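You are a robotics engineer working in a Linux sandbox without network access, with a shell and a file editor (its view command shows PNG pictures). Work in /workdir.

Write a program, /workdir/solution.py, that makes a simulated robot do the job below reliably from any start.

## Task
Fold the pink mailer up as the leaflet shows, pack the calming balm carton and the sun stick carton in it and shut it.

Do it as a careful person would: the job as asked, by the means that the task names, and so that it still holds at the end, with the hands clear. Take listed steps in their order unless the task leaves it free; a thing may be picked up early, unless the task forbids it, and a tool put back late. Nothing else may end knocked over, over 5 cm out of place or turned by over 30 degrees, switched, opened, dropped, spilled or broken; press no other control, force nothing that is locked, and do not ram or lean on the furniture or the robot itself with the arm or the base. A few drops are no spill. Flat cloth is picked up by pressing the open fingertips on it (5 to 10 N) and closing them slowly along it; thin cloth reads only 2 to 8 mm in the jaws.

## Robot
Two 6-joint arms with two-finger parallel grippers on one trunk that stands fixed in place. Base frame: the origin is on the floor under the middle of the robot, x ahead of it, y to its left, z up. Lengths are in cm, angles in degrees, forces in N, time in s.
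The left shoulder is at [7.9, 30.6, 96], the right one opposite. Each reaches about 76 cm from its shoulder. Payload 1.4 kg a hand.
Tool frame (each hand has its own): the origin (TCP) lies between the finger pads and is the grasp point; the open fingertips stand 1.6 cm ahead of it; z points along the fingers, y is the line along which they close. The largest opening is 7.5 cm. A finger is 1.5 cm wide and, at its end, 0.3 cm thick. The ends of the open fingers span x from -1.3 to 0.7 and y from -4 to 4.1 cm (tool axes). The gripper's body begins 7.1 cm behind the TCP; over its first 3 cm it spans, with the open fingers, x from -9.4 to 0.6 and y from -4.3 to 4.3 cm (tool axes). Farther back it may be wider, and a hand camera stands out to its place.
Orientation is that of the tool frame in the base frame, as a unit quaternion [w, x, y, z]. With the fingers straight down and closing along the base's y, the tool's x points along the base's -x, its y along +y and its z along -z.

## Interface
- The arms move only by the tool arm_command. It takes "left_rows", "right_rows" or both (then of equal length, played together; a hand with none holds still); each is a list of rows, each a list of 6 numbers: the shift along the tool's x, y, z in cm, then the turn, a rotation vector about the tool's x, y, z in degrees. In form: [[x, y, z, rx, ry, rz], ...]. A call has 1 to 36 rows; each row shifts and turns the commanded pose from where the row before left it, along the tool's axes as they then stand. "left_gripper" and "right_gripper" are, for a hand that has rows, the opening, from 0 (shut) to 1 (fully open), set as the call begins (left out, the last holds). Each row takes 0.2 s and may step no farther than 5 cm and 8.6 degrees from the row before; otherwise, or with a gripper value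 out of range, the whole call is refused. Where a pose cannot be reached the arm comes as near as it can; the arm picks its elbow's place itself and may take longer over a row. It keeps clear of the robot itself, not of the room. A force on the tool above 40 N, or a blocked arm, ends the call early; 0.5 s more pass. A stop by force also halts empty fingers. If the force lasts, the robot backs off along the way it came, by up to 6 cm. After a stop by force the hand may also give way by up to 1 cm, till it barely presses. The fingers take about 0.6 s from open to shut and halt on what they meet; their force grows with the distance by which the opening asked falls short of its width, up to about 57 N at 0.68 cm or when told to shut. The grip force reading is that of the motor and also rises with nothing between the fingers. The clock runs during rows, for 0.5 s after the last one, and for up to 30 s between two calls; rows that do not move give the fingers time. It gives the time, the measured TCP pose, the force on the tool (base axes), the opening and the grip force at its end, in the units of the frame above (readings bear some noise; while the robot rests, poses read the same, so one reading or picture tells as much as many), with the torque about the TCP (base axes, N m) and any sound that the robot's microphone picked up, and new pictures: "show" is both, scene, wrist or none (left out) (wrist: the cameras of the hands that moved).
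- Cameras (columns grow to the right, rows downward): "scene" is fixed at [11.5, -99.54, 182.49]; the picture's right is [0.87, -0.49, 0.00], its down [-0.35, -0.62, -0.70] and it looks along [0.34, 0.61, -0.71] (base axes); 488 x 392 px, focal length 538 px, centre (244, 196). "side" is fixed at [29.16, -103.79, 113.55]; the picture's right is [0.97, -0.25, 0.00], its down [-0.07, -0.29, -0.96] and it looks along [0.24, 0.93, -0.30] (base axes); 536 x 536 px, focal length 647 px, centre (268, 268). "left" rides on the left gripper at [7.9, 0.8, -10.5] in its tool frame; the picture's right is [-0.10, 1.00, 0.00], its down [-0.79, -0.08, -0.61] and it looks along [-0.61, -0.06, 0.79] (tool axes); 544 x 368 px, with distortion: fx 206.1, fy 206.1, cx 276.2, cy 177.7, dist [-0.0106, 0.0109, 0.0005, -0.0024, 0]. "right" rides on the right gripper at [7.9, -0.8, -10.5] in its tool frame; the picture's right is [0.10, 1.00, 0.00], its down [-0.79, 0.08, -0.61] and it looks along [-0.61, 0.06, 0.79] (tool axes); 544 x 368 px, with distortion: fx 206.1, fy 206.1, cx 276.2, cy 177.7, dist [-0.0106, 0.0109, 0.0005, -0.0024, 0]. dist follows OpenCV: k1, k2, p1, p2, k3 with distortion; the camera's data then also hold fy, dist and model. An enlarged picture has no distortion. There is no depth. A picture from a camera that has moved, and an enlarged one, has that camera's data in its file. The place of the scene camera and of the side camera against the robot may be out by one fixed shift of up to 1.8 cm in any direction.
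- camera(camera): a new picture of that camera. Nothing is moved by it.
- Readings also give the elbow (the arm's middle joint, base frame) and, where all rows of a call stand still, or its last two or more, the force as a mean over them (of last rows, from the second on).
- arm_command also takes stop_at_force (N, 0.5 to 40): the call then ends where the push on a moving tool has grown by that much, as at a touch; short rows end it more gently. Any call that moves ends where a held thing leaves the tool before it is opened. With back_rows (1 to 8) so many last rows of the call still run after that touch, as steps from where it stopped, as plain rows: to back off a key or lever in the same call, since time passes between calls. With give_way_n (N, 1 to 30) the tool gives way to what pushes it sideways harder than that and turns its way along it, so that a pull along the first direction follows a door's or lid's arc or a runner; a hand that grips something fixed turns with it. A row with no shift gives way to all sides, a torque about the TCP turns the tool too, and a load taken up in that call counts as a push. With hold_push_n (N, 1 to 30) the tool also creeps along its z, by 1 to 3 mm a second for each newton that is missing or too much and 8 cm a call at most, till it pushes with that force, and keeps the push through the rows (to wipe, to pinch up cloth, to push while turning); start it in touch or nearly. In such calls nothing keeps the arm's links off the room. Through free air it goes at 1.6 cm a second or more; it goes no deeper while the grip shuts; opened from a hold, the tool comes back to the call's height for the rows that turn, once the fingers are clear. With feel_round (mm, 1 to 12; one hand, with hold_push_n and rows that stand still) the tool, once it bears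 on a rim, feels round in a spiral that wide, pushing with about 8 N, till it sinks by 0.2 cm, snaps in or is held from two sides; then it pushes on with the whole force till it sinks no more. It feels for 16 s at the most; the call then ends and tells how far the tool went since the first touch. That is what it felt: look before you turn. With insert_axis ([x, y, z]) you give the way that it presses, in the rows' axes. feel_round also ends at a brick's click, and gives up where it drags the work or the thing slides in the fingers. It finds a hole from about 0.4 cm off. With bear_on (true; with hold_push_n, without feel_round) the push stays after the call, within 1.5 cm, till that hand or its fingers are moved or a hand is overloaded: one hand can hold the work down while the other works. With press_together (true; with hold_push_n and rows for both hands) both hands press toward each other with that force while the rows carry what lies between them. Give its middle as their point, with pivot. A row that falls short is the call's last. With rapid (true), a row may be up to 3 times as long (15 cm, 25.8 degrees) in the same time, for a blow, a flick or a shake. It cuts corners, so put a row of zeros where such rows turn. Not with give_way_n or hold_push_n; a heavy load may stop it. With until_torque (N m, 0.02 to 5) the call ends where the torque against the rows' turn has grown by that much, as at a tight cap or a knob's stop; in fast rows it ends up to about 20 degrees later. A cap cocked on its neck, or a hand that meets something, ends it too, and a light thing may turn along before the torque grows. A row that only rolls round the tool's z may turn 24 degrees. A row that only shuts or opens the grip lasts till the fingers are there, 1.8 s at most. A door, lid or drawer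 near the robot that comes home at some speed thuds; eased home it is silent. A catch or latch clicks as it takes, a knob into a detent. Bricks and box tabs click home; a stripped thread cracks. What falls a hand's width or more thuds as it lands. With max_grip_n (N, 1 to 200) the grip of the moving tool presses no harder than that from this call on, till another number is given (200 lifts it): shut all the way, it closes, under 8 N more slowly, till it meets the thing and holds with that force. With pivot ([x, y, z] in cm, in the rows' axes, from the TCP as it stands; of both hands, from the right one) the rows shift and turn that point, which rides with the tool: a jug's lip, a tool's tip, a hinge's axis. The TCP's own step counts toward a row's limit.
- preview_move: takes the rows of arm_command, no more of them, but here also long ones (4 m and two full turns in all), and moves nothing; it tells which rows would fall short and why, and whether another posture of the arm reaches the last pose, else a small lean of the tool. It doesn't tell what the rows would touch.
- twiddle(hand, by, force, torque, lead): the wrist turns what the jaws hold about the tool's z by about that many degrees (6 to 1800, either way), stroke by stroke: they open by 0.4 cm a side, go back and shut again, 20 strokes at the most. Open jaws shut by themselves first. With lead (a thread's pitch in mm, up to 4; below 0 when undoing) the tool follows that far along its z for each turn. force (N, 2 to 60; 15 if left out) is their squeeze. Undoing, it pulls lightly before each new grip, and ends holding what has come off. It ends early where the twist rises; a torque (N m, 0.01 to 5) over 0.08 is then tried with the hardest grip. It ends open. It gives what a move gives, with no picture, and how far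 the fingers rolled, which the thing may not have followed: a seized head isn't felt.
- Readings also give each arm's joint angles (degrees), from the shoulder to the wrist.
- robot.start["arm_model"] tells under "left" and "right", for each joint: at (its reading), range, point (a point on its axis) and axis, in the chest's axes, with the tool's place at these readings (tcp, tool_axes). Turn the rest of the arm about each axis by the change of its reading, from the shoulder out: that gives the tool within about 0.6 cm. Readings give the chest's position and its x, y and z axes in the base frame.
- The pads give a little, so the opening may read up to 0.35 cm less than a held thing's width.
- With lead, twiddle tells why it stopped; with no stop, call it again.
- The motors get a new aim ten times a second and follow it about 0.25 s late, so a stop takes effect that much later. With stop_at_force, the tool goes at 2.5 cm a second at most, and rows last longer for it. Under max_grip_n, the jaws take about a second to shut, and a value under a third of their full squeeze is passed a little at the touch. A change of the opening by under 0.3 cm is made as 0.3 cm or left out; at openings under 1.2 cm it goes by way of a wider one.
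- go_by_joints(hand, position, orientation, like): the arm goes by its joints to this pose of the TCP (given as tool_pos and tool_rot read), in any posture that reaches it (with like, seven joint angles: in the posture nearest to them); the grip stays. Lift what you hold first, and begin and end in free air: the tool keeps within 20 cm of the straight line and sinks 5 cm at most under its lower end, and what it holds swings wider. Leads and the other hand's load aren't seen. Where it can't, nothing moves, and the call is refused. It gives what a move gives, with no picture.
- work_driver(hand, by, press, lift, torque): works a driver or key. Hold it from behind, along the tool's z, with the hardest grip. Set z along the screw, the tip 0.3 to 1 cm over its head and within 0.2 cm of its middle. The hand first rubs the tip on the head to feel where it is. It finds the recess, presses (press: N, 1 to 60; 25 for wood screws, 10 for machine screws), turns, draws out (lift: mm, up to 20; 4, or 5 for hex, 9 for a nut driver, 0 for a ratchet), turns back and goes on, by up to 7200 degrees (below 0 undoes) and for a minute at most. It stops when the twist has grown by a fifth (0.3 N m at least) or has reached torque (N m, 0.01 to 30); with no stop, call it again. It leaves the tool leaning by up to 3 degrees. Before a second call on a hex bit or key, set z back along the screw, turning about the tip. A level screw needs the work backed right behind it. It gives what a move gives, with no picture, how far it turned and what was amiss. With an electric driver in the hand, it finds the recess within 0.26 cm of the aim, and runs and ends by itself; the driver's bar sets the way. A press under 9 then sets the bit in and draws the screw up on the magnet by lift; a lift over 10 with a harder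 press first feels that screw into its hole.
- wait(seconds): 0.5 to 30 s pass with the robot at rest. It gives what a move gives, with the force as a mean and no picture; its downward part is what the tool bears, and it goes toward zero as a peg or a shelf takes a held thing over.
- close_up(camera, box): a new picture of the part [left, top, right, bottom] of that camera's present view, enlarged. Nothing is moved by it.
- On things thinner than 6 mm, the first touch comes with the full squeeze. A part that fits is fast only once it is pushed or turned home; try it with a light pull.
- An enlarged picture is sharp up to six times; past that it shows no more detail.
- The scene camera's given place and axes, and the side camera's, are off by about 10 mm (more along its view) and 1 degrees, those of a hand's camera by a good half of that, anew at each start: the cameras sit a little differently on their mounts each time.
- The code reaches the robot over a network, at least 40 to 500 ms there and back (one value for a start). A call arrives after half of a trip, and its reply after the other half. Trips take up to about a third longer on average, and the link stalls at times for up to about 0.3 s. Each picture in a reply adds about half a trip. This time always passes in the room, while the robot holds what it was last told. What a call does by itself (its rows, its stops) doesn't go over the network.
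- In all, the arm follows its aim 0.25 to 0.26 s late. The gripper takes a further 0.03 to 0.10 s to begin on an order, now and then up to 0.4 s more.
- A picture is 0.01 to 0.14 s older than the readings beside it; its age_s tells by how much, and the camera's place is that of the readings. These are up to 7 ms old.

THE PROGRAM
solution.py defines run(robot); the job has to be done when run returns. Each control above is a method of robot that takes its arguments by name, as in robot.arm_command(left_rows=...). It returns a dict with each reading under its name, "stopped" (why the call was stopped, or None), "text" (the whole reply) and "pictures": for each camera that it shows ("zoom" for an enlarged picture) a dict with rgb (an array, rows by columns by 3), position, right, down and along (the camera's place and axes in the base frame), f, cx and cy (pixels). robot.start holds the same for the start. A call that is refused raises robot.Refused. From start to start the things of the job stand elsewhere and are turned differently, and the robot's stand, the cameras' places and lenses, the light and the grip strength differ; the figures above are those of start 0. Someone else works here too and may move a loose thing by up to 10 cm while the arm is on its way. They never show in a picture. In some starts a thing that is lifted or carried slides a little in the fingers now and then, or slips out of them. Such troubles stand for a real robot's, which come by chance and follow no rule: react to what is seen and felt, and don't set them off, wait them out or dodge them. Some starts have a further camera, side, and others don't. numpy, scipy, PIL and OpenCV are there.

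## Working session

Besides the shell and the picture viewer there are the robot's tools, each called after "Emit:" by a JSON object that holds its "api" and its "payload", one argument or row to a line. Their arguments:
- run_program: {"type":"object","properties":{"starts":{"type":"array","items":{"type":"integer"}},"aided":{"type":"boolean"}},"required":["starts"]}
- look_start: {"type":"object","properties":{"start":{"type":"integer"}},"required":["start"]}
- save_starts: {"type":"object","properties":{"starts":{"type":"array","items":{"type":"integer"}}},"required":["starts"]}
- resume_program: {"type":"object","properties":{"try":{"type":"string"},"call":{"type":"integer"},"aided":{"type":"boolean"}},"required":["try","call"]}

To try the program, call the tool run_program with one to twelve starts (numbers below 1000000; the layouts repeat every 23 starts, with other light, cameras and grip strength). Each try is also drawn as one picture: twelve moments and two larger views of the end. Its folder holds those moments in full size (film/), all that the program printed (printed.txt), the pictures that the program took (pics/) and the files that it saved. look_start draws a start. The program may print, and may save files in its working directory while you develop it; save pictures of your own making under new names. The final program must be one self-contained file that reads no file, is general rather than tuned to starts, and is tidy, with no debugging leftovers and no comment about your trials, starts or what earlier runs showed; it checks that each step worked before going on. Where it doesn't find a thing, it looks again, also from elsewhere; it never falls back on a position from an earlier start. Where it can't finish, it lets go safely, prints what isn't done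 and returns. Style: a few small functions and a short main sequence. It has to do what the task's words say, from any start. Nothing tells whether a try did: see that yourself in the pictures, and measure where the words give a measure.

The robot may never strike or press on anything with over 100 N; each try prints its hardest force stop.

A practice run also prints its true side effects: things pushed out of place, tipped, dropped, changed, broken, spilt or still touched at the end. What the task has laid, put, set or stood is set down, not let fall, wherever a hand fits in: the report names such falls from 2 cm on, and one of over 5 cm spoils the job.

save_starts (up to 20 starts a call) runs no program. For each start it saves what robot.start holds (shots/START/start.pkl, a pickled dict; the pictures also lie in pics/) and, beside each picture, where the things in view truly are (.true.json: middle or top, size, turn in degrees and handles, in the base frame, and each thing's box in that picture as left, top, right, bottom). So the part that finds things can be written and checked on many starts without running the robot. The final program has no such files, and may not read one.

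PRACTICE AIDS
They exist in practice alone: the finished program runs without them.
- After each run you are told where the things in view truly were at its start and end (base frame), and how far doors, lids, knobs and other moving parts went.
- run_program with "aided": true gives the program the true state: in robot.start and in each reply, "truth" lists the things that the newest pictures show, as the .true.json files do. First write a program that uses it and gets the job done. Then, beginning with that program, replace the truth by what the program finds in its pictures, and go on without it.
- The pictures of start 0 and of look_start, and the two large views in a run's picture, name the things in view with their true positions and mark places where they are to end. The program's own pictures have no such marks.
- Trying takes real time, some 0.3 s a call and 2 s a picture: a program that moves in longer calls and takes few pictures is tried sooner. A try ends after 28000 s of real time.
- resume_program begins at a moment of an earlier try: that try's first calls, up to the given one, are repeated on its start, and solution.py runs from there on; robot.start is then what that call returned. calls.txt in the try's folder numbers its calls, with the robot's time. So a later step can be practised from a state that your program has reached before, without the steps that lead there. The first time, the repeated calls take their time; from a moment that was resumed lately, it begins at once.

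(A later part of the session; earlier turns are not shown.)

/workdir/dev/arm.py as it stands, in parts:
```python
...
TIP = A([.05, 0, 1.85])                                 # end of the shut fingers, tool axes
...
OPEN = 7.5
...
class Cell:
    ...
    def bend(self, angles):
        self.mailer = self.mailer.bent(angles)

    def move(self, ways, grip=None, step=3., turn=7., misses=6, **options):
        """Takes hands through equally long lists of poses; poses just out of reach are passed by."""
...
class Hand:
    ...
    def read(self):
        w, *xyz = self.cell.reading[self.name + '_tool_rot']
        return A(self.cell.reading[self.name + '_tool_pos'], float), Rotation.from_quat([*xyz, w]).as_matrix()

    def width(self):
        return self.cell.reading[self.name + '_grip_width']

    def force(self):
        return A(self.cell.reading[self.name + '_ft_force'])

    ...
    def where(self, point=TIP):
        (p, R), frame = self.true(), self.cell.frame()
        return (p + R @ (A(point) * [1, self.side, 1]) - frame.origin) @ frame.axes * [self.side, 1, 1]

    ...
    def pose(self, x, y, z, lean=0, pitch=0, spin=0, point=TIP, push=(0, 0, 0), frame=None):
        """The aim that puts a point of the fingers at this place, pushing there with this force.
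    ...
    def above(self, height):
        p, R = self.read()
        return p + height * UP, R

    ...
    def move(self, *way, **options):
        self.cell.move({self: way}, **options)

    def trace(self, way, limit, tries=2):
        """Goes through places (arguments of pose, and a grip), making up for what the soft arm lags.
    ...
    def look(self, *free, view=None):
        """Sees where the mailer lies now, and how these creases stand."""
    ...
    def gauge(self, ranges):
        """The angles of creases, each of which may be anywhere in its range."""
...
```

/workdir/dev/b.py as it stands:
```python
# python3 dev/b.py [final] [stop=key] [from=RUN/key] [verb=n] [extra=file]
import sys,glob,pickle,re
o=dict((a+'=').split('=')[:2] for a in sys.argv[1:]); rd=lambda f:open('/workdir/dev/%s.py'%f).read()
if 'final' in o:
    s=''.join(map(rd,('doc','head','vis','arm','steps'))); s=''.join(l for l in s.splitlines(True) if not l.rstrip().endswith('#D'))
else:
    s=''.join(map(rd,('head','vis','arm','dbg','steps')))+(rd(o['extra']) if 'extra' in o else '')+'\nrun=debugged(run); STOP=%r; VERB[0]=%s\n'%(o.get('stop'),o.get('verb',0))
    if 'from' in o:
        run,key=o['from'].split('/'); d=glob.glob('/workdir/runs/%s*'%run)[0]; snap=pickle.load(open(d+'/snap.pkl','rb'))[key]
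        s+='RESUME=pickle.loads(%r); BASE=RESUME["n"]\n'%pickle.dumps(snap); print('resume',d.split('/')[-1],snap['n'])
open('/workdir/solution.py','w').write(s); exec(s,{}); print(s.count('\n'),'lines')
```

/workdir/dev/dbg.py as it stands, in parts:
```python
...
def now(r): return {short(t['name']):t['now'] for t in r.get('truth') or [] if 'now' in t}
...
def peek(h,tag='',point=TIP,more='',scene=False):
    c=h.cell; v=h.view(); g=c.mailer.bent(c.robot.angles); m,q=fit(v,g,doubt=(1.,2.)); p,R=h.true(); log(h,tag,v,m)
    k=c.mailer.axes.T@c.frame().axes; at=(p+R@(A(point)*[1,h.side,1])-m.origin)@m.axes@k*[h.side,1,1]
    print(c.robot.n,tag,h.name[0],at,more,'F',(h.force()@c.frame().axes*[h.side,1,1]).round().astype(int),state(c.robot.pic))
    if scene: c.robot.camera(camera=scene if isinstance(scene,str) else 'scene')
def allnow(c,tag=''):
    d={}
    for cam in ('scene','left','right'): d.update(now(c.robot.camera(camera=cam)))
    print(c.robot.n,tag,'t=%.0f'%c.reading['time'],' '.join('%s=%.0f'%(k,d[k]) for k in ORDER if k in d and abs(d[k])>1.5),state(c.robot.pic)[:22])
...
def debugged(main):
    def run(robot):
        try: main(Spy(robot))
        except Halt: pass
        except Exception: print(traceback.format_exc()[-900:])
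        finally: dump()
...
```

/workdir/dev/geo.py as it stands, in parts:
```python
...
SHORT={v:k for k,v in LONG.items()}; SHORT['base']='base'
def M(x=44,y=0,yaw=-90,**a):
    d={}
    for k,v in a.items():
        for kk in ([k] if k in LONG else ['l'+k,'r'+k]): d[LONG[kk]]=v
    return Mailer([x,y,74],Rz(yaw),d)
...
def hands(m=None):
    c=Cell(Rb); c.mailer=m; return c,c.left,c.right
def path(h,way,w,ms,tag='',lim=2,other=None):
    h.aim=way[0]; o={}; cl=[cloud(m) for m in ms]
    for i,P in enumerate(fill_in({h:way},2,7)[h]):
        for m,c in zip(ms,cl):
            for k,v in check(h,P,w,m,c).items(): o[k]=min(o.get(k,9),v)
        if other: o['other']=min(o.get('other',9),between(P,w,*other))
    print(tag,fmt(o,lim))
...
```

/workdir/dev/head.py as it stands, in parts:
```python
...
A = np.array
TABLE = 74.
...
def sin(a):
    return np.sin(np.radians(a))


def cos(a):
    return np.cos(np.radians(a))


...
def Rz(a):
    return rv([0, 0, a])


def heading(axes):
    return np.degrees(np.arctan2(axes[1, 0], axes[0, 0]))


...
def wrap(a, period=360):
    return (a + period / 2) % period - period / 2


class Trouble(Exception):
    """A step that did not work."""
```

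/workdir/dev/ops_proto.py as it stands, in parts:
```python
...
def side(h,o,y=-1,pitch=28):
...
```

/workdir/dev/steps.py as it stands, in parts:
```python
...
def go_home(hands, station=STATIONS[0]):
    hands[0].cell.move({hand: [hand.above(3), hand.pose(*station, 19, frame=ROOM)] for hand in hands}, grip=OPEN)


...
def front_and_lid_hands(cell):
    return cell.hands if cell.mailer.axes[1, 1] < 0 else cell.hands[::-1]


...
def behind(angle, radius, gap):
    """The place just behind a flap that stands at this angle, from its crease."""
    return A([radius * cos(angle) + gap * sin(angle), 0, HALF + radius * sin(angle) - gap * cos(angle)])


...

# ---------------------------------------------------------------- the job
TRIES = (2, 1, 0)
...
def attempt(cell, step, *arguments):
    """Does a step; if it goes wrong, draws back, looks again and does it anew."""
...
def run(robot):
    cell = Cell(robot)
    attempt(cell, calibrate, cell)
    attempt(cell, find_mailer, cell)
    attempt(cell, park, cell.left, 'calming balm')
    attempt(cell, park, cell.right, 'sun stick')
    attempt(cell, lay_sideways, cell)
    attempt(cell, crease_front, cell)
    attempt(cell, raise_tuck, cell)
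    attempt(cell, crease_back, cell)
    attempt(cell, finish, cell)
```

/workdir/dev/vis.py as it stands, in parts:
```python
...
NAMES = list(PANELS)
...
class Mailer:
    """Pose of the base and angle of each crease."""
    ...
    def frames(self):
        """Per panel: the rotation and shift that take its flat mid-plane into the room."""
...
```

```bash
cd /workdir; python3 - <<'E'
s=open('/workdir/dev/steps.py').read()
a=s.index('# ---------------------------------------------------------------- the job')
s=s[:a]+'''# ---------------------------------------------------------------- holding the box by its front wall
BENCH = A([41., 0, TABLE])                              # where the box stands, its front to the robot
TCP = (0, 0, 0)


def on_front_wall(hand, mailer, x, lean, up=0, out=0, press=0):
    return hand.pose(x, -5.65 - out, 4.3 + up, lean, 0, 90, TCP, (0, 0, -press), mailer)


def bring_to_bench(hand, x, lean):
    """Grips the front wall and sets the box on its place, facing the robot."""
    cell = hand.cell
    out = min(3 / np.tan(np.radians(cell.mailer.angles['front'])), 2.5)
    hand.move(on_front_wall(hand, cell.mailer, x, lean, 9, out), grip=OPEN)
    hand.look('front')
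    start = cell.mailer
    hand.move(on_front_wall(hand, start, x, lean, 5, out), on_front_wall(hand, start, x, lean, 0, out), step=1.5)
    hand.move(*[on_front_wall(hand, start, x, lean)] * 3, grip=0)
    if not .1 < hand.width() < .6:
        raise Trouble('the front wall is not in the hand')
    turn = wrap(-90 - heading(start.axes))
    way = [Mailer(start.origin + t * (BENCH - start.origin), Rz(t * turn) @ start.axes, start.angles)
           for t in np.linspace(0, 1, 7)]
    cell.mailer = way[-1]
    hand.move(*[on_front_wall(hand, mailer, x, lean, 1.2) for mailer in way],
              on_front_wall(hand, cell.mailer, x, lean), step=1.5, turn=4)


def let_go(hand):
    hand.move(hand.above(0), grip=5)
    hand.move(hand.above(6), step=2)
    go_home([hand])


def face_robot(cell):
    hand = front_and_lid_hands(cell)[1]
    go_home([hand.other])
    hand.move(hand.pose(22, -8, 26, 10, 20), hand.pose(0, -9, 25, 0, 25))
    bring_to_bench(hand, 0, 30)
    let_go(hand)
    hand.look('front', 'back', 'lid')


def hold(hand):
    """Holds the box down by its front wall, from the hand's own side."""
    hand.move(hand.pose(12, -7, 17, 40, 0, 70))
    bring_to_bench(hand, 2.5, 47)
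    hand.move(on_front_wall(hand, hand.cell.mailer, 2.5, 47, press=8), step=1)
    hand.cell.bend({'front': 90})
    peek(hand, 'held', TCP)  #D


# ---------------------------------------------------------------- ears and side walls
def outside(name, x, y, angles):
    """The place just outside a panel at this point of the flat blank, and the way into the panel."""
    turn, shift = (part[NAMES.index(name)] for part in Mailer([0, 0, 0], np.eye(3), angles).frames())
    return turn @ [x, y, -.6] + shift, turn[:, 2]


def see_side(hand):
    hand.move(hand.pose(19, -2, 12, 30, 5), grip=0)
    return hand.gauge({'back': (45, 100), 'lid': (-50, 20),
                       hand.name + ' back ear': (-60, 110), hand.name + ' front ear': (-30, 110)})


def fold_ear(hand, wall):
    """Swings an ear in and on, nearly against its wall, for it springs back by half."""
    end, angles = 1 if wall == 'back' else -1, hand.cell.mailer.angles

    def at(angle, radius=3.6, push=2., up=0):
        place, into = outside(f'right {wall} ear', 8.48 + radius, 7.65 * end, {**angles, f'right {wall} ear': angle})
        facing = (50, np.interp(angle, (0, 60), (0, 10)), -30) if wall == 'front' else [
            np.interp(angle, (0, 60, 110, 160), k) for k in ((50, 45, 45, 36), (0, 45, 45, 40), (0, -50, -50, -58))]
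        return hand.pose(*place[:2], max(place[2], 1.6) + up, *facing, push=push * into)
    start = min(angles[f'{hand.name} {wall} ear'] - 25, 0)
    hand.move(at(start + 10, 8, 0, 4), at(start, 6.3 if end > 0 else 4.8, 0), step=2)
    hand.move(*[at(angle) for angle in np.arange(start + 25, 91, 15)], step=1.5)
    peek(hand, 'e90')  #D
    hand.move(*[at(angle) for angle in range(105, 166, 12)], step=1.5)
    peek(hand, 'e160')  #D
    hand.move(*[at(angle, push=0) for angle in range(150, 59, -15)], at(60, 7, 0, 7), step=2)
    hand.cell.bend({f'{hand.name} {wall} ear': 85})


def nudge_back(hand):
    """Pushes the back wall upright again."""
    def at(angle, x=6.8, push=0):
        place, into = outside('back', x, 10.25, {'back': angle})
        return hand.pose(*place, 52, -3, push=push * into)
    start = hand.cell.mailer.angles['back'] - 20
    hand.move(hand.pose(17, 6, 8, 55), at(start, 13), at(start), step=2)
    hand.move(*[at(angle, push=3) for angle in np.linspace(start + 15, 100, 4)], step=.7)
    peek(hand, 'nudged')  #D
    hand.move(at(70), step=.4)
    hand.move(at(65, 14), hand.pose(20, 2, 10, 50, 10), step=2)


def fold_ears(hand):
    hold(hand.other)
    for _ in range(6):
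        angles = see_side(hand)
        if angles[hand.name + ' back ear'] < 65:
            fold_ear(hand, 'back')
        elif angles[hand.name + ' front ear'] < 65:
            fold_ear(hand, 'front')
        elif angles['back'] < 83:
            nudge_back(hand)
        else:
            return
    raise Trouble('the ears do not stay in')


def raise_side(hand):
    holder = hand.other
    hand.move(hand.pose(25, -3.8, 8, 55, 28), hand.pose(24, -3.8, 2, 55, 28), grip=0)
    down = holder.aim
    holder.move(holder.above(3.5), step=1)
    peek(hand, 'lifted')  #D
    hand.move(hand.pose(23.5, -3.8, .9, 55, 28), hand.pose(19.5, -3.8, .9, 55, 28, push=(-1, 0, 0)), step=1.5)
    holder.move(down, step=1)
    peek(hand, 'under')  #D
    hand.trace([([8.83, -1, 0] + behind(a, 11.6, .45), (55, 28, 0), TIP, (-1.5 * sin(a), 0, 1.5 * cos(a)), 0)
                for a in (20, 45, 70, 88)], 16, tries=1)
    hand.cell.bend({hand.name + ' outer': 80})
    hand.look(hand.name + ' outer')


def roll_side(hand):
    def cup(angle, lean, grip):
        at = A([8.83 - .69 * sin(angle / 2) - 5 * sin(angle) + .2 * cos(angle), -1,
                6.45 + .69 * cos(angle / 2) + 5 * cos(angle) + .2 * sin(angle)])
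        return at, (lean, 28, 0), (.05, grip / 2, 1.85), (-2.5 * cos(angle), 0, -2.5 * sin(angle)), grip
    hand.trace([cup(*k) for k in ((10, 55, 3), (25, 55, 6), (42, 52, 7.4), (60, 45, 7.4), (75, 38, 7.4), (90, 28, 7.4),
                                  (105, 20, 6.8), (120, 14, 6), (135, 10, 5), (150, 6, 3.8))], 16)
    between = (0, 0, 1.85)
    hand.move(*[hand.pose(8.48, -1, 2.3, 0, 28, point=between)] * 2, grip=0, max_grip_n=30)
    peek(hand, 'pinch', between, hand.width())  #D
    hand.move(hand.pose(8.48, -1, 2.3, 0, 28, point=between, push=(0, 0, -8)), max_grip_n=200, grip=0)
    peek(hand, 'pinch2', between, hand.width())  #D
    hand.move(hand.pose(8.48, -1, 2.3, 0, 28, point=between), grip=3)
    hand.move(hand.pose(8.5, -6, 12, 3, 28), hand.pose(18, -6, 14, 25, 20))
    allnow(hand.cell)  #D


'''+s[a:]
s=s.replace("    attempt(cell, finish, cell)","    attempt(cell, face_robot, cell)\n    attempt(cell, fold_ears, cell.right)\n    attempt(cell, raise_side, cell.right)\n    attempt(cell, roll_side, cell.right)\n    attempt(cell, finish, cell)")
open('/workdir/dev/steps.py','w').write(s)
s=open('/workdir/dev/b.py').read()
s=s.replace("run,key=o['from'].split('/');","run,key,*new=o['from'].split('/');").replace("[key]\n","[key]; snap['key']=(new or [key])[0]\n")
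open('/workdir/dev/b.py','w').write(s)
E
python3 dev/b.py from=051/finish.1/face_robot.1 stop=finish.1 verb=2
```

```text
resume 051_start20 181
1067 lines
```

Emit:
{"api": "resume_program", "payload": {
  "try": "051_start20",
  "call": 181,
  "aided": true
}}

```text
start 20: the program ran to its end; ended at 306 s after 10 calls; force stops 0; side effects: none; picture: runs/052_start20/film.png
truly, at the start (base frame, cm): pink mailer middle [55.3, 11.8, 74.1], turned 146.0 degrees; calming balm carton middle [54.3, 35.5, 74.9], turned -167.0 degrees; pink mailer inside top [55.1, 11.4, 74.3], turned 146.0 degrees; sun stick carton middle [67.6, -30.8, 74.9], turned -123.0 degrees; pink mailer right inner wall middle [39.5, 22.2, 74.1], turned to 0.0 degrees (shut 90.0, open 0.0); pink mailer right wall top middle [42.4, 20.3, 74.1], turned to 0.0 degrees (shut 90.0, open 0.0); pink mailer tuck flap middle [41.1, -9.7, 74.1], turned to -0.0 degrees (shut 90.0, open 0.0)
truly, at the end (base frame, cm): pink mailer middle [40.4, 4.8, 74.1], turned 175.0 degrees; calming balm carton middle [44.3, 47.1, 74.9], turned 90.0 degrees; pink mailer inside top [40.4, 4.4, 74.3], turned 175.0 degrees; sun stick carton middle [43.5, -46.4, 74.9], turned -90.0 degrees; pink mailer front wall middle [41.0, 11.5, 77.1], turned to 70.3 degrees (shut 90.0, open 0.0); pink mailer left front ear middle [52.0, 10.5, 77.0], turned to -0.1 degrees (shut 90.0, open 0.0); pink mailer right front ear middle [30.0, 12.5, 77.0], turned to -0.1 degrees (shut 90.0, open 0.0); pink mailer back wall middle [39.9, -0.8, 77.3], turned to 89.9 degrees (shut 90.0, open 0.0); pink mailer lid middle [39.6, -3.6, 85.2], turned to -30.9 degrees (shut 90.0, open 0.0); pink mailer left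 outer wall middle [52.3, 3.7, 74.2], turned to 0.0 degrees (shut 90.0, open 0.0); pink mailer right outer wall middle [28.4, 5.9, 74.1], turned to -0.2 degrees (shut 90.0, open 0.0); pink mailer left lid wing middle [49.6, -4.6, 85.2], turned to -1.4 degrees (shut 90.0, open 0.0); pink mailer right lid wing middle [29.6, -2.8, 85.2], turned to 0.1 degrees (shut 90.0, open 0.0); pink mailer left back ear middle [50.1, -3.4, 77.2], turned to -41.5 degrees (shut 90.0, open 0.0); pink mailer right back ear middle [29.4, -1.5, 77.2], turned to -41.5 degrees (shut 90.0, open 0.0); pink mailer left wall top middle [55.8, 3.4, 74.2], turned to -0.0 degrees (shut 90.0, open 0.0)
truly, parts that move: pink mailer right inner wall turns from 90 (shut) to 0 (open) degrees: 0 at the start, 0 to 0 on the way, -0 at the end; pink mailer right wall top turns from 90 (shut) to 0 (open) degrees: 0 at the start, 0 to 0 on the way, -0 at the end; pink mailer tuck flap turns from 90 (shut) to 0 (open) degrees: -0 at the start, -0 to 55.8 on the way, 19.3 at the end; pink mailer back wall turns from 90 (shut) to 0 (open) degrees: 0 at the start, 0 to 161.5 on the way, 89.9 at the end; pink mailer lid turns from 90 (shut) to 0 (open) degrees: -0 at the start, -62.3 to 3.9 on the way, -30.9 at the end; pink mailer front wall turns from 90 (shut) to 0 (open) degrees: 70.3 at the start, 70.3 to 70.3 on the way, 70.3 at the end; pink mailer right back ear turns from 90 (shut) to 0 (open) degrees: 0 at the start, -78.9 to 0 on the way, -41.5 at the end; pink mailer right lid wing turns from 90 (shut) to 0 (open) degrees: 0.1 at the start, 0.1 to 0.1 on the way, 0.1 at the end
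== face_robot.1 181 t289
185 bring_to_bench r q0.90 d0.9,2  # lBE=-42
  !! 186 bring_to_bench  ['right(row 3: the arm would meet the other arm; short by 0.6 cm and 0.0 degrees)']
  !! 187 bring_to_bench  ['right(row 1: the arm would meet the other arm; short by 1.3 cm and 1.0 degrees)']
  !! 188 bring_to_bench  ['right(row 1: the arm would meet the other arm; short by 1.3 cm and 1.0 degrees)']
  !! 189 bring_to_bench  ['right(row 1: the arm would meet the other arm; short by 1.3 cm and 1.0 degrees)']
  !! 190 bring_to_bench  ['right(row 1: the arm would meet the other arm; short by 1.3 cm and 1.0 degrees)']
  !! 191 bring_to_bench  ['right(row 1: the arm would meet the other arm; short by 1.3 cm and 1.0 degrees)']
TROUBLE a pose is out of reach
try: main(Spy(robot))
         ~~~~^^^^^^^^^^^^
  File "solution.py", line 1060, in run
    attempt(cell, face_robot, cell)
    ~~~~~~~^^^^^^^^^^^^^^^^^^^^^^^^
  File "solution.py", line 1036, in attempt
    return step(*arguments)
  File "solution.py", line 920, in face_robot
    bring_to_bench(hand, 0, 30)
    ~~~~~~~~~~~~~~^^^^^^^^^^^^^
  File "solution.py", line 898, in bring_to_bench
    hand.move(on_front_wall(hand, start, x, lean, 5, out), on_front_wall(hand, start, x, lean, 0, out), step=1.5)
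    ~~~~~~~~~^^^^^^^^^^^^^^^^^^^^^^^^^^^^^^^^^^^^^^^^^^^^^^^^^^^^^^^^^^^^^^^^^^^^^^^^^^^^^^^^^^^^^^^^^^^^^^^^^^^^
  File "solution.py", line 475, in move
    self.cell.move({self: way}, **options)
    ~~~~~~~~~~~~~~^^^^^^^^^^^^^^^^^^^^^^^^
  File "solution.py", line 379, in move
    raise Trouble(self.reading['stopped'] or 'a pose is out of reach')
<run_path>.Trouble: a pose is out of reach
```

```bash
cd /workdir; sed -i 's/    go_home(\[hand.other\])\n//; s/^    go_home(\[hand.other\])/    go_home([hand.other], STATIONS[1])/' dev/steps.py; sed -i 's/print(traceback.format_exc()\[-900:\])/print(*[(f.name,f.lineno) for f in traceback.extract_tb(sys.exc_info()[2])][2:],repr(sys.exc_info()[1])[:200])/' dev/dbg.py; python3 dev/b.py from=051/finish.1/face_robot.1 stop=finish.1 verb=2
```

```text
resume 051_start20 181
1067 lines
```

Emit:
{"api": "resume_program", "payload": {
  "try": "051_start20",
  "call": 181,
  "aided": true
}}

```text
start 20: the program ran to its end; ended at 427 s after 63 calls; force stops 0; side effects: care box front is still touched; picture: runs/053_start20/film.png
truly, at the start (base frame, cm): pink mailer middle [55.3, 11.8, 74.1], turned 146.0 degrees; calming balm carton middle [54.3, 35.5, 74.9], turned -167.0 degrees; pink mailer inside top [55.1, 11.4, 74.3], turned 146.0 degrees; sun stick carton middle [67.6, -30.8, 74.9], turned -123.0 degrees; pink mailer right inner wall middle [39.5, 22.2, 74.1], turned to 0.0 degrees (shut 90.0, open 0.0); pink mailer right wall top middle [42.4, 20.3, 74.1], turned to 0.0 degrees (shut 90.0, open 0.0); pink mailer tuck flap middle [41.1, -9.7, 74.1], turned to -0.0 degrees (shut 90.0, open 0.0)
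truly, at the end (base frame, cm): pink mailer middle [41.7, 1.3, 74.1], turned -85.0 degrees; calming balm carton middle [44.3, 47.1, 74.9], turned 90.0 degrees; pink mailer inside top [42.1, 1.3, 74.3], turned -85.0 degrees; sun stick carton middle [43.5, -46.4, 74.9], turned -90.0 degrees; pink mailer front wall middle [36.1, 0.8, 77.3], turned to 90.1 degrees (shut 90.0, open 0.0); pink mailer left front ear middle [35.1, 11.7, 77.2], turned to -0.1 degrees (shut 90.0, open 0.0); pink mailer right front ear middle [39.3, -7.5, 77.2], turned to 89.8 degrees (shut 90.0, open 0.0); pink mailer right inner wall middle [43.4, -17.6, 74.2], turned to -0.1 degrees (shut 90.0, open 0.0); pink mailer back wall middle [47.8, 1.8, 77.3], turned to 81.0 degrees (shut 90.0, open 0.0); pink mailer right wall top middle [43.1, -14.2, 74.2], turned to -0.1 degrees (shut 90.0, open 0.0); pink mailer left outer wall middle [40.6, 13.2, 74.2], turned to 0.2 degrees (shut 90.0, open 0.0); pink mailer right lid wing middle [52.3, -7.8, 84.9], turned to 1.3 degrees (shut 90.0, open 0.0); pink mailer right back ear middle [46.1, -7.0, 77.5], turned to 87.5 degrees (shut 90.0, open 0.0); pink mailer right outer wall middle [42.8, -10.7, 74.2], turned to 0.1 degrees (shut 90.0, open 0.0); pink mailer left wall top middle [40.3, 16.7, 74.2], turned to 0.2 degrees (shut 90.0, open 0.0); pink mailer left back ear middle [48.4, 12.3, 76.9], turned to -39.3 degrees (shut 90.0, open 0.0)
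truly, parts that move: pink mailer right inner wall turns from 90 (shut) to 0 (open) degrees: 0 at the start, -0.1 to 0 on the way, -0.1 at the end; pink mailer right wall top turns from 90 (shut) to 0 (open) degrees: 0 at the start, -0.1 to 0 on the way, -0.1 at the end; pink mailer tuck flap turns from 90 (shut) to 0 (open) degrees: -0 at the start, -0 to 19.3 on the way, 19.3 at the end; pink mailer right front ear turns from 90 (shut) to 0 (open) degrees: -0.1 at the start, -0.1 to 168 on the way, 89.8 at the end; pink mailer front wall turns from 90 (shut) to 0 (open) degrees: 70.3 at the start, 70.3 to 90.7 on the way, 90.1 at the end; pink mailer right lid wing turns from 90 (shut) to 0 (open) degrees: 0.1 at the start, -0.6 to 8.7 on the way, 1.3 at the end; pink mailer lid turns from 90 (shut) to 0 (open) degrees: -30.9 at the start, -31.4 to -25.8 on the way, -26 at the end; pink mailer right outer wall turns from 90 (shut) to 0 (open) degrees: -0.2 at the start, -0.4 to 0.4 on the way, 0.1 at the end
== face_robot.1 181 t289
185 bring_to_bench r q0.89 d0.9,2  # lBE=-42
192 face_robot r q0.86 d1.8,1  # M41.6,-1.1 y-91 t0 
== fold_ears.1 192 t317
195 bring_to_bench l q0.88 d0.4,3  # B=86
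200 held l [ 2.3 -5.7  4.4]  F [ 1 -2 11] # M41.0,0.3 y-89 t0 F=89 lBE=-40 rBE=-39
202 see_side r q0.92 d0.4,1  
   gauge B 84(85) L -30(-31) rBE -44(-39) rFE -1(-0)
205 e90 r [10.3  2.9  2.3]  F [2 1 0] # B=88 rBE=67
207 e160 r [6.1 4.6 1.4]  F [ 2 -2  2] # M41.0,0.4 y-88 t0 B=81 rBE=165
210 see_side r q0.92 d0.2,0  # rBE=88
   gauge B 81(81) L -31(-31) rBE 88(88) rFE -1(-0)
213 e90 r [ 9.5 -2.1  2.1]  F [2 0 0] # rFE=79
215 e160 r [ 5.8 -4.1  1.1]  F [1 4 0] # rFE=168
218 see_side r q0.91 d0.2,0  # rFE=90
   gauge B 81(81) L -31(-31) rBE 88(88) rFE 91(90)
221 nudged r [8.8 4.7 3.9]  F [5 0 3] # M41.1,0.6 y-87 t0 B=92
225 see_side r q0.91 d0.5,0  # M41.2,0.7 y-86 t0 B=81
   gauge B 81(81) L -30(-30) rBE 88(88) rFE 91(90)
228 nudged r [8.9 4.9 4.1]  F [5 1 1] # B=92 L=-28 rG=4
232 see_side r q0.92 d0.4,0  # B=81 rG=1
   gauge B 81(81) L -28(-28) rBE 88(88) rFE 90(90)
235 nudged r [9.  5.  4.1]  F [6 3 2] # M41.5,1.1 y-85 t0 B=92 rG=6
239 see_side r q0.91 d0.2,0  # B=81 rG=1
   gauge B 81(81) L -27(-27) rBE 88(88) rFE 88(90)
242 nudged r [9.  4.9 4. ]  F [ 7 -1  2] # B=92 L=-26 rG=9
TROUBLE the ears do not stay in
('attempt', 1036) ('fold_ears', 991) Trouble('the ears do not stay in')
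```

```bash
cd /workdir; sed -i "s/angles\['back'\] < 83/angles['back'] < 74/" dev/steps.py; python3 dev/b.py from=053/fold_ears.1 stop=finish.1 verb=2
```

```text
resume 053_start20 192
1067 lines
```

Emit:
{"api": "resume_program", "payload": {
  "try": "053_start20",
  "call": 192,
  "aided": true
}}

```text
start 20: the program ran to its end; ended at 416 s after 70 calls; force stops 0; side effects: care box front is still touched; care box right inner is still touched; picture: runs/054_start20/film.png
truly, at the start (base frame, cm): pink mailer middle [55.3, 11.8, 74.1], turned 146.0 degrees; calming balm carton middle [54.3, 35.5, 74.9], turned -167.0 degrees; pink mailer inside top [55.1, 11.4, 74.3], turned 146.0 degrees; sun stick carton middle [67.6, -30.8, 74.9], turned -123.0 degrees; pink mailer right inner wall middle [39.5, 22.2, 74.1], turned to 0.0 degrees (shut 90.0, open 0.0); pink mailer right wall top middle [42.4, 20.3, 74.1], turned to 0.0 degrees (shut 90.0, open 0.0); pink mailer tuck flap middle [41.1, -9.7, 74.1], turned to -0.0 degrees (shut 90.0, open 0.0)
truly, at the end (base frame, cm): pink mailer middle [39.8, -6.1, 79.5], turned -97.0 degrees; calming balm carton middle [44.3, 47.1, 74.9], turned 90.0 degrees; pink mailer inside top [40.2, -6.1, 79.7], turned -97.0 degrees; sun stick carton middle [43.5, -46.4, 74.9], turned -90.0 degrees; pink mailer right wall top middle [38.0, -17.2, 88.4], turned to 0.6 degrees (shut 90.0, open 0.0); pink mailer front wall middle [34.2, -4.5, 82.0], turned to 92.4 degrees (shut 90.0, open 0.0); pink mailer right inner wall middle [37.7, -17.9, 91.8], turned to 16.6 degrees (shut 90.0, open 0.0); pink mailer right outer wall middle [38.4, -15.7, 85.3], turned to 43.5 degrees (shut 90.0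, open 0.0); pink mailer right front ear middle [35.7, -12.7, 84.9], turned to 90.7 degrees (shut 90.0, open 0.0); pink mailer right back ear middle [42.3, -13.3, 85.9], turned to 87.6 degrees (shut 90.0, open 0.0); pink mailer left front ear middle [35.5, 5.8, 78.2], turned to -0.2 degrees (shut 90.0, open 0.0); pink mailer back wall middle [45.8, -5.6, 83.0], turned to 81.0 degrees (shut 90.0, open 0.0); pink mailer left outer wall middle [41.2, 5.2, 75.6], turned to 2.7 degrees (shut 90.0, open 0.0); pink mailer right lid wing middle [48.3, -12.8, 93.6], turned to 0.1 degrees (shut 90.0, open 0.0); pink mailer left wall top middle [41.6, 8.5, 74.6], turned to 10.0 degrees (shut 90.0, open 0.0); pink mailer left back ear middle [48.4, 4.0, 79.2], turned to -35.8 degrees (shut 90.0, open 0.0)
truly, parts that move: pink mailer right inner wall turns from 90 (shut) to 0 (open) degrees: 0 at the start, -0.1 to 46.1 on the way, 16.6 at the end; pink mailer right wall top turns from 90 (shut) to 0 (open) degrees: 0 at the start, -0.1 to 14.9 on the way, 0.6 at the end; pink mailer tuck flap turns from 90 (shut) to 0 (open) degrees: -0 at the start, -0 to 19.3 on the way, 19.3 at the end; pink mailer right front ear turns from 90 (shut) to 0 (open) degrees: -0.1 at the start, -0.1 to 168 on the way, 90.7 at the end; pink mailer front wall turns from 90 (shut) to 0 (open) degrees: 70.3 at the start, 70.3 to 92.4 on the way, 92.4 at the end; pink mailer right lid wing turns from 90 (shut) to 0 (open) degrees: 0.1 at the start, 0.1 to 0.1 on the way, 0.1 at the end; pink mailer lid turns from 90 (shut) to 0 (open) degrees: -30.9 at the start, -30.9 to -30.7 on the way, -30.8 at the end; pink mailer right outer wall turns from 90 (shut) to 0 (open) degrees: -0.2 at the start, -0.4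 to 89.7 on the way, 43.5 at the end
== fold_ears.1 192 t317
195 bring_to_bench l q0.90 d0.4,3  # B=86
200 held l [ 2.3 -5.7  4.4]  F [ 0 -2 11] # M41.0,0.3 y-89 t0 F=89 rBE=-39
202 see_side r q0.93 d0.4,1  
   gauge B 84(85) L -30(-31) rBE -45(-39) rFE -1(-0)
205 e90 r [9.6 2.8 2.1]  F [ 2  1 -2] # rBE=80
207 e160 r [6.3 4.6 1.2]  F [ 1 -2  0] # M41.0,0.4 y-88 t0 B=81 rBE=165
210 see_side r q0.93 d0.2,0  # rBE=87
   gauge B 81(81) L -31(-31) rBE 88(87) rFE -1(-0)
213 e90 r [ 9.4 -2.   2.1]  F [ 1 -2  1] # rFE=82
215 e160 r [ 5.7 -4.1  1.2]  F [ 2  2 -1] # rFE=168
218 see_side r q0.90 d0.2,0  # rFE=90
   gauge B 81(81) L -31(-31) rBE 88(87) rFE 91(90)
== raise_side.1 218 t366
221 lifted r [24.5 -3.  -0.3]  F [0 0 0] # M40.8,0.6 y-88 t13 F=77 lBE=-36
224 under r [21.2 -3.3  0.6]  F [2 0 0] # M40.6,1.6 y-87 t0 F=92 rO=5 rW=4 rI=4
226 t0 r [21.3 -1.1  3.6] want [19.9 -1.   3.7] lead [-0.1 -0.   0. ] F [ 0 -2  0] # rO=11 rW=6
228 t1 r [18.9 -0.7  7.9] want [17.4 -1.   8. ] lead [-0.2 -0.3 -0.1] F [ 2  1 -1] # rO=30 rW=10 rI=9
230 t2 r [14.8 -1.1 10.5] want [13.2 -1.  10.9] lead [-0.1 -0.2 -0.1] F [2 0 0] # rO=55
232 t3 r [11.3 -0.9 11.1] want [ 9.7 -1.  11.7] lead [-0.1 -0.1 -0. ] F [ 2 -1  0] # rO=74 rW=7 rI=6
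233 raise_side r q0.73 d1.9,1  
== roll_side.1 233 t386
235 t0 r [ 8.  -1.  12.4] want [ 8.1 -1.  12.1] lead [ 0.   0.1 -0.2] F [1 0 1] # rBE=90 rO=90
238 t1 r [ 6.8 -0.9 11.4] want [ 6.7 -1.  11.7] lead [-0.2  0.3  0.3] F [ 0 -2  0] # rBE=87 rO=80 rW=2 rI=1
240 t2 r [ 5.6 -0.8 10.7] want [ 5.4 -1.  10.9] lead [-0.4  0.3  0.4] F [ 1 -1  1] # rO=78
243 t3 r [ 4.6 -0.7  9. ] want [ 4.3 -1.   9.7] lead [-0.8 -0.1  1.2] F [ 1  1 -1] 
245 t4 r [ 4.1 -1.   8.3] want [ 3.6 -1.   8.5] lead [-0.9 -0.1  1.1] F [0 2 1] 
248 t5 r [ 3.4 -0.6  7.7] want [ 3.3 -1.   7.1] lead [-0.7 -0.5  0.1] F [1 2 4] # rW=6 rI=6
251 t6 r [3.  0.4 7.2] want [ 3.4 -1.   5.8] lead [-0.3 -2.2 -1.9] F [ 2  0 12] # rO=81 rW=9 rI=10
255 pinch r [8.9 1.2 4.3] 4.05 F [2 1 6] # rO=74 rW=12 rI=45
257 pinch2 r [9.4 1.2 4.3] 3.78 F [ 4  3 14] # rO=70 rW=15
262  t=414 F=92 B=81 rFE=91 lBE=-36 rBE=88 lO=3 lW=10 rO=44 rI=17 # M39.8,-6.1 y-97 t20 
== finish.1 262 t414
```

```bash
cd /workdir; python3 - <<'E'
s=open('/workdir/dev/steps.py').read()
s=s.replace("behind(a, 11.6, .45), (55, 28, 0), TIP, (-1.5 * sin(a), 0, 1.5 * cos(a)), 0)\n                for a in (20, 45, 70, 88)], 16, tries=1)","behind(a, r, .45), (55, 28, 0), TIP, (-2 * sin(a), 0, 2 * cos(a)), 0)\n                for a, r in ((20, 10.5), (45, 9), (70, 8), (90, 7.4))], 16)")
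s=s.replace("((10, 55, 3), (25, 55, 6), (42, 52, 7.4), (60, 45, 7.4)","((28, 55, 7.4), (44, 52, 7.4), (60, 45, 7.4)").replace("- 5 * sin(angle) + .2","- 4.7 * sin(angle) + .2").replace("+ 5 * cos(angle) + .2","+ 4.7 * cos(angle) + .2")
s=s.replace("point=between), grip=3)","point=between), grip=max(3, hand.width() + 1.5))")
open('/workdir/dev/steps.py','w').write(s)
E
python3 dev/b.py from=054/raise_side.1 stop=finish.1 verb=2
```

```text
resume 054_start20 218
1067 lines
```

Emit:
{"api": "resume_program", "payload": {
  "try": "054_start20",
  "call": 218,
  "aided": true
}}

```text
start 20: the program ran to its end; ended at 414 s after 44 calls; force stops 0; side effects: care box front is still touched; picture: runs/055_start20/film.png
truly, at the start (base frame, cm): pink mailer middle [55.3, 11.8, 74.1], turned 146.0 degrees; calming balm carton middle [54.3, 35.5, 74.9], turned -167.0 degrees; pink mailer inside top [55.1, 11.4, 74.3], turned 146.0 degrees; sun stick carton middle [67.6, -30.8, 74.9], turned -123.0 degrees; pink mailer right inner wall middle [39.5, 22.2, 74.1], turned to 0.0 degrees (shut 90.0, open 0.0); pink mailer right wall top middle [42.4, 20.3, 74.1], turned to 0.0 degrees (shut 90.0, open 0.0); pink mailer tuck flap middle [41.1, -9.7, 74.1], turned to -0.0 degrees (shut 90.0, open 0.0)
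truly, at the end (base frame, cm): pink mailer middle [40.8, 1.4, 74.1], turned -87.0 degrees; calming balm carton middle [44.3, 47.1, 74.9], turned 90.0 degrees; pink mailer inside top [41.2, 1.4, 74.3], turned -87.0 degrees; sun stick carton middle [43.5, -46.4, 74.9], turned -90.0 degrees; pink mailer front wall middle [35.2, 1.1, 77.3], turned to 91.3 degrees (shut 90.0, open 0.0); pink mailer left front ear middle [34.7, 12.1, 77.2], turned to -0.1 degrees (shut 90.0, open 0.0); pink mailer right front ear middle [38.2, -7.2, 77.1], turned to 89.7 degrees (shut 90.0, open 0.0); pink mailer back wall middle [46.9, 1.7, 77.3], turned to 82.3 degrees (shut 90.0, open 0.0); pink mailer left outer wall middle [40.2, 13.4, 74.2], turned to 0.2 degrees (shut 90.0, open 0.0); pink mailer right inner wall middle [41.3, -8.4, 81.0], turned to 61.4 degrees (shut 90.0, open 0.0); pink mailer right wall top middle [41.4, -11.3, 79.5], turned to 43.4 degrees (shut 90.0, open 0.0); pink mailer right back ear middle [44.8, -7.0, 77.5], turned to 87.3 degrees (shut 90.0, open 0.0); pink mailer right outer wall middle [41.3, -9.4, 76.6], turned to 51.7 degrees (shut 90.0, open 0.0); pink mailer left wall top middle [40.0, 16.9, 74.2], turned to 0.2 degrees (shut 90.0, open 0.0); pink mailer left back ear middle [47.8, 12.3, 76.9], turned to -35.8 degrees (shut 90.0, open 0.0); pink mailer lid middle [50.7, 1.9, 84.7], turned to -30.7 degrees (shut 90.0, open 0.0)
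truly, parts that move: pink mailer right inner wall turns from 90 (shut) to 0 (open) degrees: 0 at the start, -0.1 to 111.4 on the way, 61.4 at the end; pink mailer right wall top turns from 90 (shut) to 0 (open) degrees: 0 at the start, -0.1 to 77.6 on the way, 43.4 at the end; pink mailer tuck flap turns from 90 (shut) to 0 (open) degrees: -0 at the start, -0 to 19.3 on the way, 19.3 at the end; pink mailer right front ear turns from 90 (shut) to 0 (open) degrees: -0.1 at the start, -0.1 to 168 on the way, 89.7 at the end; pink mailer right lid wing turns from 90 (shut) to 0 (open) degrees: 0.1 at the start, 0.1 to 0.1 on the way, 0.1 at the end; pink mailer right outer wall turns from 90 (shut) to 0 (open) degrees: 0.4 at the start, 0.1 to 90.4 on the way, 51.7 at the end; pink mailer right back ear turns from 90 (shut) to 0 (open) degrees: -41.3 at the start, -41.3 to 164.8 on the way, 87.3 at the end; pink mailer left inner wall turns from 90 (shut) to 0 (open) degrees: 0.2 at the start, 0.2 to 0.2 on the way, 0.2 at the end
== raise_side.1 218 t366
221 lifted r [24.4 -3.1 -0.1]  F [1 0 0] # M40.9,0.7 y-88 t13 F=77 lBE=-36
224 under r [21.3 -3.6  0.4]  F [3 1 0] # M40.7,1.7 y-87 t0 F=92 rO=4 rW=4 rI=3
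226 t0 r [20.4 -1.3  3.1] want [18.9 -1.   3.3] lead [-0.2  0.1  0. ] F [ 1 -3  0] # rO=12 rW=8 rI=7
229 t1 r [17.  -0.7  6.1] want [15.5 -1.   6.2] lead [-0.1 -0.5 -0.4] F [ 2  1 -1] # rO=34
231 t2 r [13.5 -1.2  6.8] want [12.  -1.   7.5] lead [-0.1 -0.3 -0.3] F [2 0 0] # rO=56 rW=6 rI=4
233 t3 r [11.1 -1.1  6.9] want [ 9.3 -1.   7.6] lead [-0.2 -0.1 -0.3] F [1 0 1] # rO=75 rW=4 rI=3
234 raise_side r q0.70 d1.9,1  
== roll_side.1 234 t385
237 t0 r [ 6.9 -1.3 11. ] want [ 6.6 -1.  11.4] lead [-0.5  0.3  0.8] F [ 2 -2 -2] # rBE=90 rO=90 rW=16 rI=12
239 t1 r [ 5.8 -1.2 10.4] want [ 5.5 -1.  10.6] lead [-0.7  0.4  1. ] F [2 0 0] # rW=30
241 t2 r [ 4.8 -1.2  9.5] want [ 4.5 -1.   9.6] lead [-0.7  0.4  1. ] F [2 0 1] # rW=45
243 t3 r [ 4.2 -1.2  8.5] want [ 3.9 -1.   8.4] lead [-0.7  0.4  0.9] F [2 0 0] # rW=58
245 t4 r [ 3.9 -1.2  7.4] want [ 3.6 -1.   7.1] lead [-0.7  0.3  0.7] F [ 2 -1  1] # rW=65 rI=20
247 t5 r [ 4.1 -1.1  6.3] want [ 3.7 -1.   5.8] lead [-0.7  0.2  0.4] F [ 1 -1  4] # rI=33
249 t6 r [ 4.5 -1.   5. ] want [ 4.1 -1.   4.6] lead [-0.8  0.1  0.1] F [-1  0  3] # rW=73 rI=45
251 t7 r [ 5.  -1.   3.6] want [ 4.7 -1.   3.5] lead [-0.8 -0.1  0.1] F [0 0 2] # rI=64
253 t8 r [ 5.9 -1.   3.1] want [ 5.6 -1.   2.7] lead [-0.7 -0.3 -0.1] F [0 0 2] # rO=88 rW=78 rI=71
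255 pinch r [ 8.3 -0.8  3.1] 1.4 F [ 1 -3  5] # rO=90 rW=69 rI=111
257 pinch2 r [ 8.5 -0.9  3.1] 0.86 F [ 0  0 11] 
262  t=412 F=91 B=82 L=-31 rFE=90 lBE=-36 rBE=87 rO=52 rW=43 rI=61 # rBE=87 rO=52 rW=43 r
== finish.1 262 t412
```

```bash
cd /workdir
python3 - <<'E'
s=open('/workdir/dev/steps.py').read()
s=s.replace("    between = (0, 0, 1.85)\n","\n\ndef latch_side(hand):\n    between = (0, 0, 1.85)\n").replace("    attempt(cell, finish, cell)","    attempt(cell, latch_side, cell.right)\n    attempt(cell, finish, cell)")
open('/workdir/dev/steps.py','w').write(s)
E
cat > dev/g9.py <<'E'
exec(open('/workdir/dev/geo.py').read())
Z=(0,0,0); m=M(41,0,-90,F=90,B=82,L=-31,T=19,lBE=-40,rBE=88,rFE=90,rO=90,rW=72,rI=108); c,L,R=hands(m); H=(L.pose(2.5,-5.65,4.3,47,0,90,point=Z),.3)
for p in (40,45,50):
  for y,z in ((3.5,2.2),(3.5,1.2),(2,1.2)): path(R,[R.pose(8.48,y,z,0,p,point=(0,0,1.85))]*2,1.2,[m],(p,y,z),2,H)
E
python3 dev/g9.py
cat > dev/x1.py <<'E'
def latch_side(hand):
    b=(0,0,1.85); c=hand.cell
    def tell(tag):
        r=c.robot.camera(camera=hand.name); d={SHORT[k]:v for k,v in c.robot.angles.items()}; n=now(r)
        print(c.robot.n,tag,hand.where(b),'w',hand.width(),'F',hand.force().round(),' '.join('%s=%.1f%s'%(k,d[k],'' if k in n else '?') for k in('rO','rW','rI','B','F')))
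    P=lambda y,z,p,f=0:hand.pose(8.48,y,z,0,p,point=b,push=(0,0,-f))
    for w in (3,2.2,1.6,1.25): hand.move(P(-1,2.3,28),P(-1,2.3,28),grip=w); tell('w%.1f'%w)
    hand.move(P(-1,2.3,28),grip=0,max_grip_n=8); tell('8N')
    hand.move(P(-1,1.3,28,14),step=.5); tell('slide')
    hand.move(P(-1,2.3,28),grip=2.2,max_grip_n=200); hand.move(P(3,2.6,47),step=1); tell('pitched'); c.robot.camera(camera='scene')
    hand.move(P(3,2.6,47),grip=0,max_grip_n=8); tell('8N')
    for z,f in ((2,4),(1.6,8),(1.3,12),(1.1,15)): hand.move(P(3,z,47,f),step=.5); tell('press%d'%f)
    hand.move(hand.aim,hand.aim,grip=0,max_grip_n=200); tell('hard')
    hand.move(hand.aim,hand.aim,grip=3); tell('open')
    hand.move(P(1,4,40),hand.pose(8.5,-6,12,3,28),hand.pose(18,-6,14,25,20)); allnow(c)
E
python3 dev/b.py from=055/roll_side.1 stop=finish.1 extra=x1
```

```text
(40, 3.5, 2.2) rO:-0.0 rW:-0.0 rI:-0.0 other:0.1 rBE:0.2 rFE:0.7 base:1.6
(40, 3.5, 1.2) rO:-0.0 rW:-0.0 rI:-0.0 other:0.1 rBE:0.2 rFE:0.4 base:0.5 B:1.9
(40, 2, 1.2) rO:-0.0 rW:-0.0 rI:-0.0 other:0.1 rBE:0.2 rFE:0.3 base:0.6 F:1.7
(45, 3.5, 2.2) rO:-0.0 rW:-0.0 rI:-0.0 other:0.1 rBE:0.2 rFE:0.5 base:1.5
(45, 3.5, 1.2) rW:-0.3 rI:-0.3 rO:-0.0 rBE:0.2 other:0.2 rFE:0.3 base:0.6 F:1.9 B:2.0
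(45, 2, 1.2) rW:-0.3 rI:-0.3 rO:-0.0 rBE:0.2 rFE:0.2 other:0.3 base:0.5 F:1.0
(50, 3.5, 2.2) rO:-0.0 rW:-0.0 rI:-0.0 rBE:0.2 other:0.3 rFE:0.3 base:1.5 F:1.9
(50, 3.5, 1.2) rW:-0.7 rI:-0.7 rO:-0.5 rFE:-0.3 rBE:0.2 other:0.4 base:0.5 F:1.1 table:1.4
(50, 2, 1.2) rW:-0.7 rI:-0.7 rO:-0.5 rFE:-0.3 F:0.2 rBE:0.2 base:0.6 other:0.6 table:1.4
resume 055_start20 234
1086 lines
```

Emit:
{"api": "resume_program", "payload": {
  "try": "055_start20",
  "call": 234,
  "aided": true
}}

```text
start 20: the program ran to its end; ended at 439 s after 44 calls; force stops 0; side effects: care box front is still touched; picture: runs/056_start20/film.png
truly, at the start (base frame, cm): pink mailer middle [55.3, 11.8, 74.1], turned 146.0 degrees; calming balm carton middle [54.3, 35.5, 74.9], turned -167.0 degrees; pink mailer inside top [55.1, 11.4, 74.3], turned 146.0 degrees; sun stick carton middle [67.6, -30.8, 74.9], turned -123.0 degrees; pink mailer right inner wall middle [39.5, 22.2, 74.1], turned to 0.0 degrees (shut 90.0, open 0.0); pink mailer right wall top middle [42.4, 20.3, 74.1], turned to 0.0 degrees (shut 90.0, open 0.0); pink mailer tuck flap middle [41.1, -9.7, 74.1], turned to -0.0 degrees (shut 90.0, open 0.0)
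truly, at the end (base frame, cm): pink mailer middle [40.9, 1.4, 74.1], turned -87.0 degrees; calming balm carton middle [44.3, 47.1, 74.9], turned 90.0 degrees; pink mailer inside top [41.3, 1.4, 74.3], turned -87.0 degrees; sun stick carton middle [43.5, -46.4, 74.9], turned -90.0 degrees; pink mailer front wall middle [35.3, 1.1, 77.3], turned to 91.2 degrees (shut 90.0, open 0.0); pink mailer left front ear middle [34.7, 12.1, 77.2], turned to -0.1 degrees (shut 90.0, open 0.0); pink mailer right front ear middle [38.3, -7.3, 77.1], turned to 89.5 degrees (shut 90.0, open 0.0); pink mailer back wall middle [46.6, 1.7, 77.3], turned to 88.0 degrees (shut 90.0, open 0.0); pink mailer right inner wall middle [41.3, -6.7, 77.4], turned to 90.5 degrees (shut 90.0, open 0.0); pink mailer right wall top middle [41.4, -7.1, 80.5], turned to 88.9 degrees (shut 90.0, open 0.0); pink mailer right outer wall middle [41.4, -7.4, 77.3], turned to 89.6 degrees (shut 90.0, open 0.0); pink mailer left outer wall middle [40.2, 13.4, 74.2], turned to 0.2 degrees (shut 90.0, open 0.0); pink mailer right back ear middle [44.6, -6.9, 77.3], turned to 89.5 degrees (shut 90.0, open 0.0); pink mailer left wall top middle [40.0, 16.9, 74.2], turned to 0.2 degrees (shut 90.0, open 0.0); pink mailer left back ear middle [47.5, 12.3, 77.1], turned to -35.8 degrees (shut 90.0, open 0.0); pink mailer lid middle [49.7, 1.9, 85.1], turned to -30.7 degrees (shut 90.0, open 0.0)
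truly, parts that move: pink mailer right inner wall turns from 90 (shut) to 0 (open) degrees: 0 at the start, -0.1 to 114.9 on the way, 90.5 at the end; pink mailer right wall top turns from 90 (shut) to 0 (open) degrees: 0 at the start, -0.1 to 89.8 on the way, 88.9 at the end; pink mailer tuck flap turns from 90 (shut) to 0 (open) degrees: -0 at the start, -0 to -0 on the way, -0 at the end; pink mailer front wall turns from 90 (shut) to 0 (open) degrees: 89.5 at the start, 76.6 to 91.6 on the way, 91.2 at the end; pink mailer left front ear turns from 90 (shut) to 0 (open) degrees: -0.1 at the start, -0.1 to -0.1 on the way, -0.1 at the end; pink mailer right front ear turns from 90 (shut) to 0 (open) degrees: 89.7 at the start, 89.5 to 90.1 on the way, 89.5 at the end; pink mailer back wall turns from 90 (shut) to 0 (open) degrees: 81.2 at the start, 81.2 to 88 on the way, 88 at the end; pink mailer left outer wall turns from 90 (shut) to 0 (open) degrees: 0.3 at the start, 0.2 to 0.3 on the way, 0.2 at the end
== roll_side.1 234 t385
== latch_side.1 244 t399
246 w3.0 [ 7.6 -0.7  2.7] w 2.97 F [-0.  1.  1.] rO=88.4 rW=75.9 rI=77.5 B=82.4 F=91.3
248 w2.2 [ 8.  -0.7  2.6] w 2.3 F [0. 0. 1.] rO=88.8 rW=74.4 rI=89.3 B=82.4 F=91.3
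250 w1.6 [ 8.2 -0.7  2.6] w 1.62 F [-0. -0.  2.] rO=89.2 rW=73.4 rI=97.3 B=82.4 F=91.3
252 w1.2 [ 8.3 -0.7  2.6] w 1.19 F [ 0. -1.  2.] rO=89.8 rW=69.5 rI=106.6 B=82.4 F=91.3
254 8N [ 8.4 -0.7  2.6] w 0.92 F [-0.  1.  2.] rO=90.0 rW=69.1 rI=110.9 B=82.4 F=91.3
256 slide [ 8.5 -0.9  0.7] w 0.95 F [ 0. -0. 13.] rO=90.0 rW=68.6 rI=111.4 B=82.4 F=91.3
259 pitched [8.  3.  2.9] w 2.24 F [0. 1. 0.] rO=89.0 rW=61.3 rI=101.7 B=82.4 F=91.3
262 8N [8.5 3.1 2.9] w 0.86 F [2. 0. 2.] rO=90.4 rW=64.9 rI=114.9 B=82.4 F=91.2
264 press4 [8.5 3.  2.7] w 0.92 F [-5. -2. 10.] rO=90.4 rW=65.4 rI=114.5 B=82.4 F=91.2
266 press8 [8.5 3.2 2. ] w 0.92 F [-4. -1. 13.] rO=90.4 rW=66.6 rI=113.3 B=82.4 F=91.2
268 press12 [8.4 3.2 1.2] w 0.97 F [-4.  0. 22.] rO=90.4 rW=75.0 rI=105.2 B=82.7 F=91.2
  ~ 269 heard: click, click
270 press15 [8.5 2.9 0.5] w 1.0 F [-6. -4. 28.] rO=90.4 rW=81.1 rI=99.2 B=83.4 F=91.2
272 hard [8.5 2.9 0.4] w 0.92 F [-10.  -8.  32.] rO=90.4 rW=83.0 rI=97.4 B=85.5 F=91.2
274 open [7.6 3.  0.5] w 3.0 F [-6.  2. 27.] rO=89.5 rW=89.8 rI=90.6 B=87.2 F=91.2
278  t=438 F=91 B=88 L=-31 rFE=90 lBE=-36 rBE=90 rO=90 rW=89 rI=90 # B=88 rBE=90 rO=90 rW
== finish.1 278 t438
```

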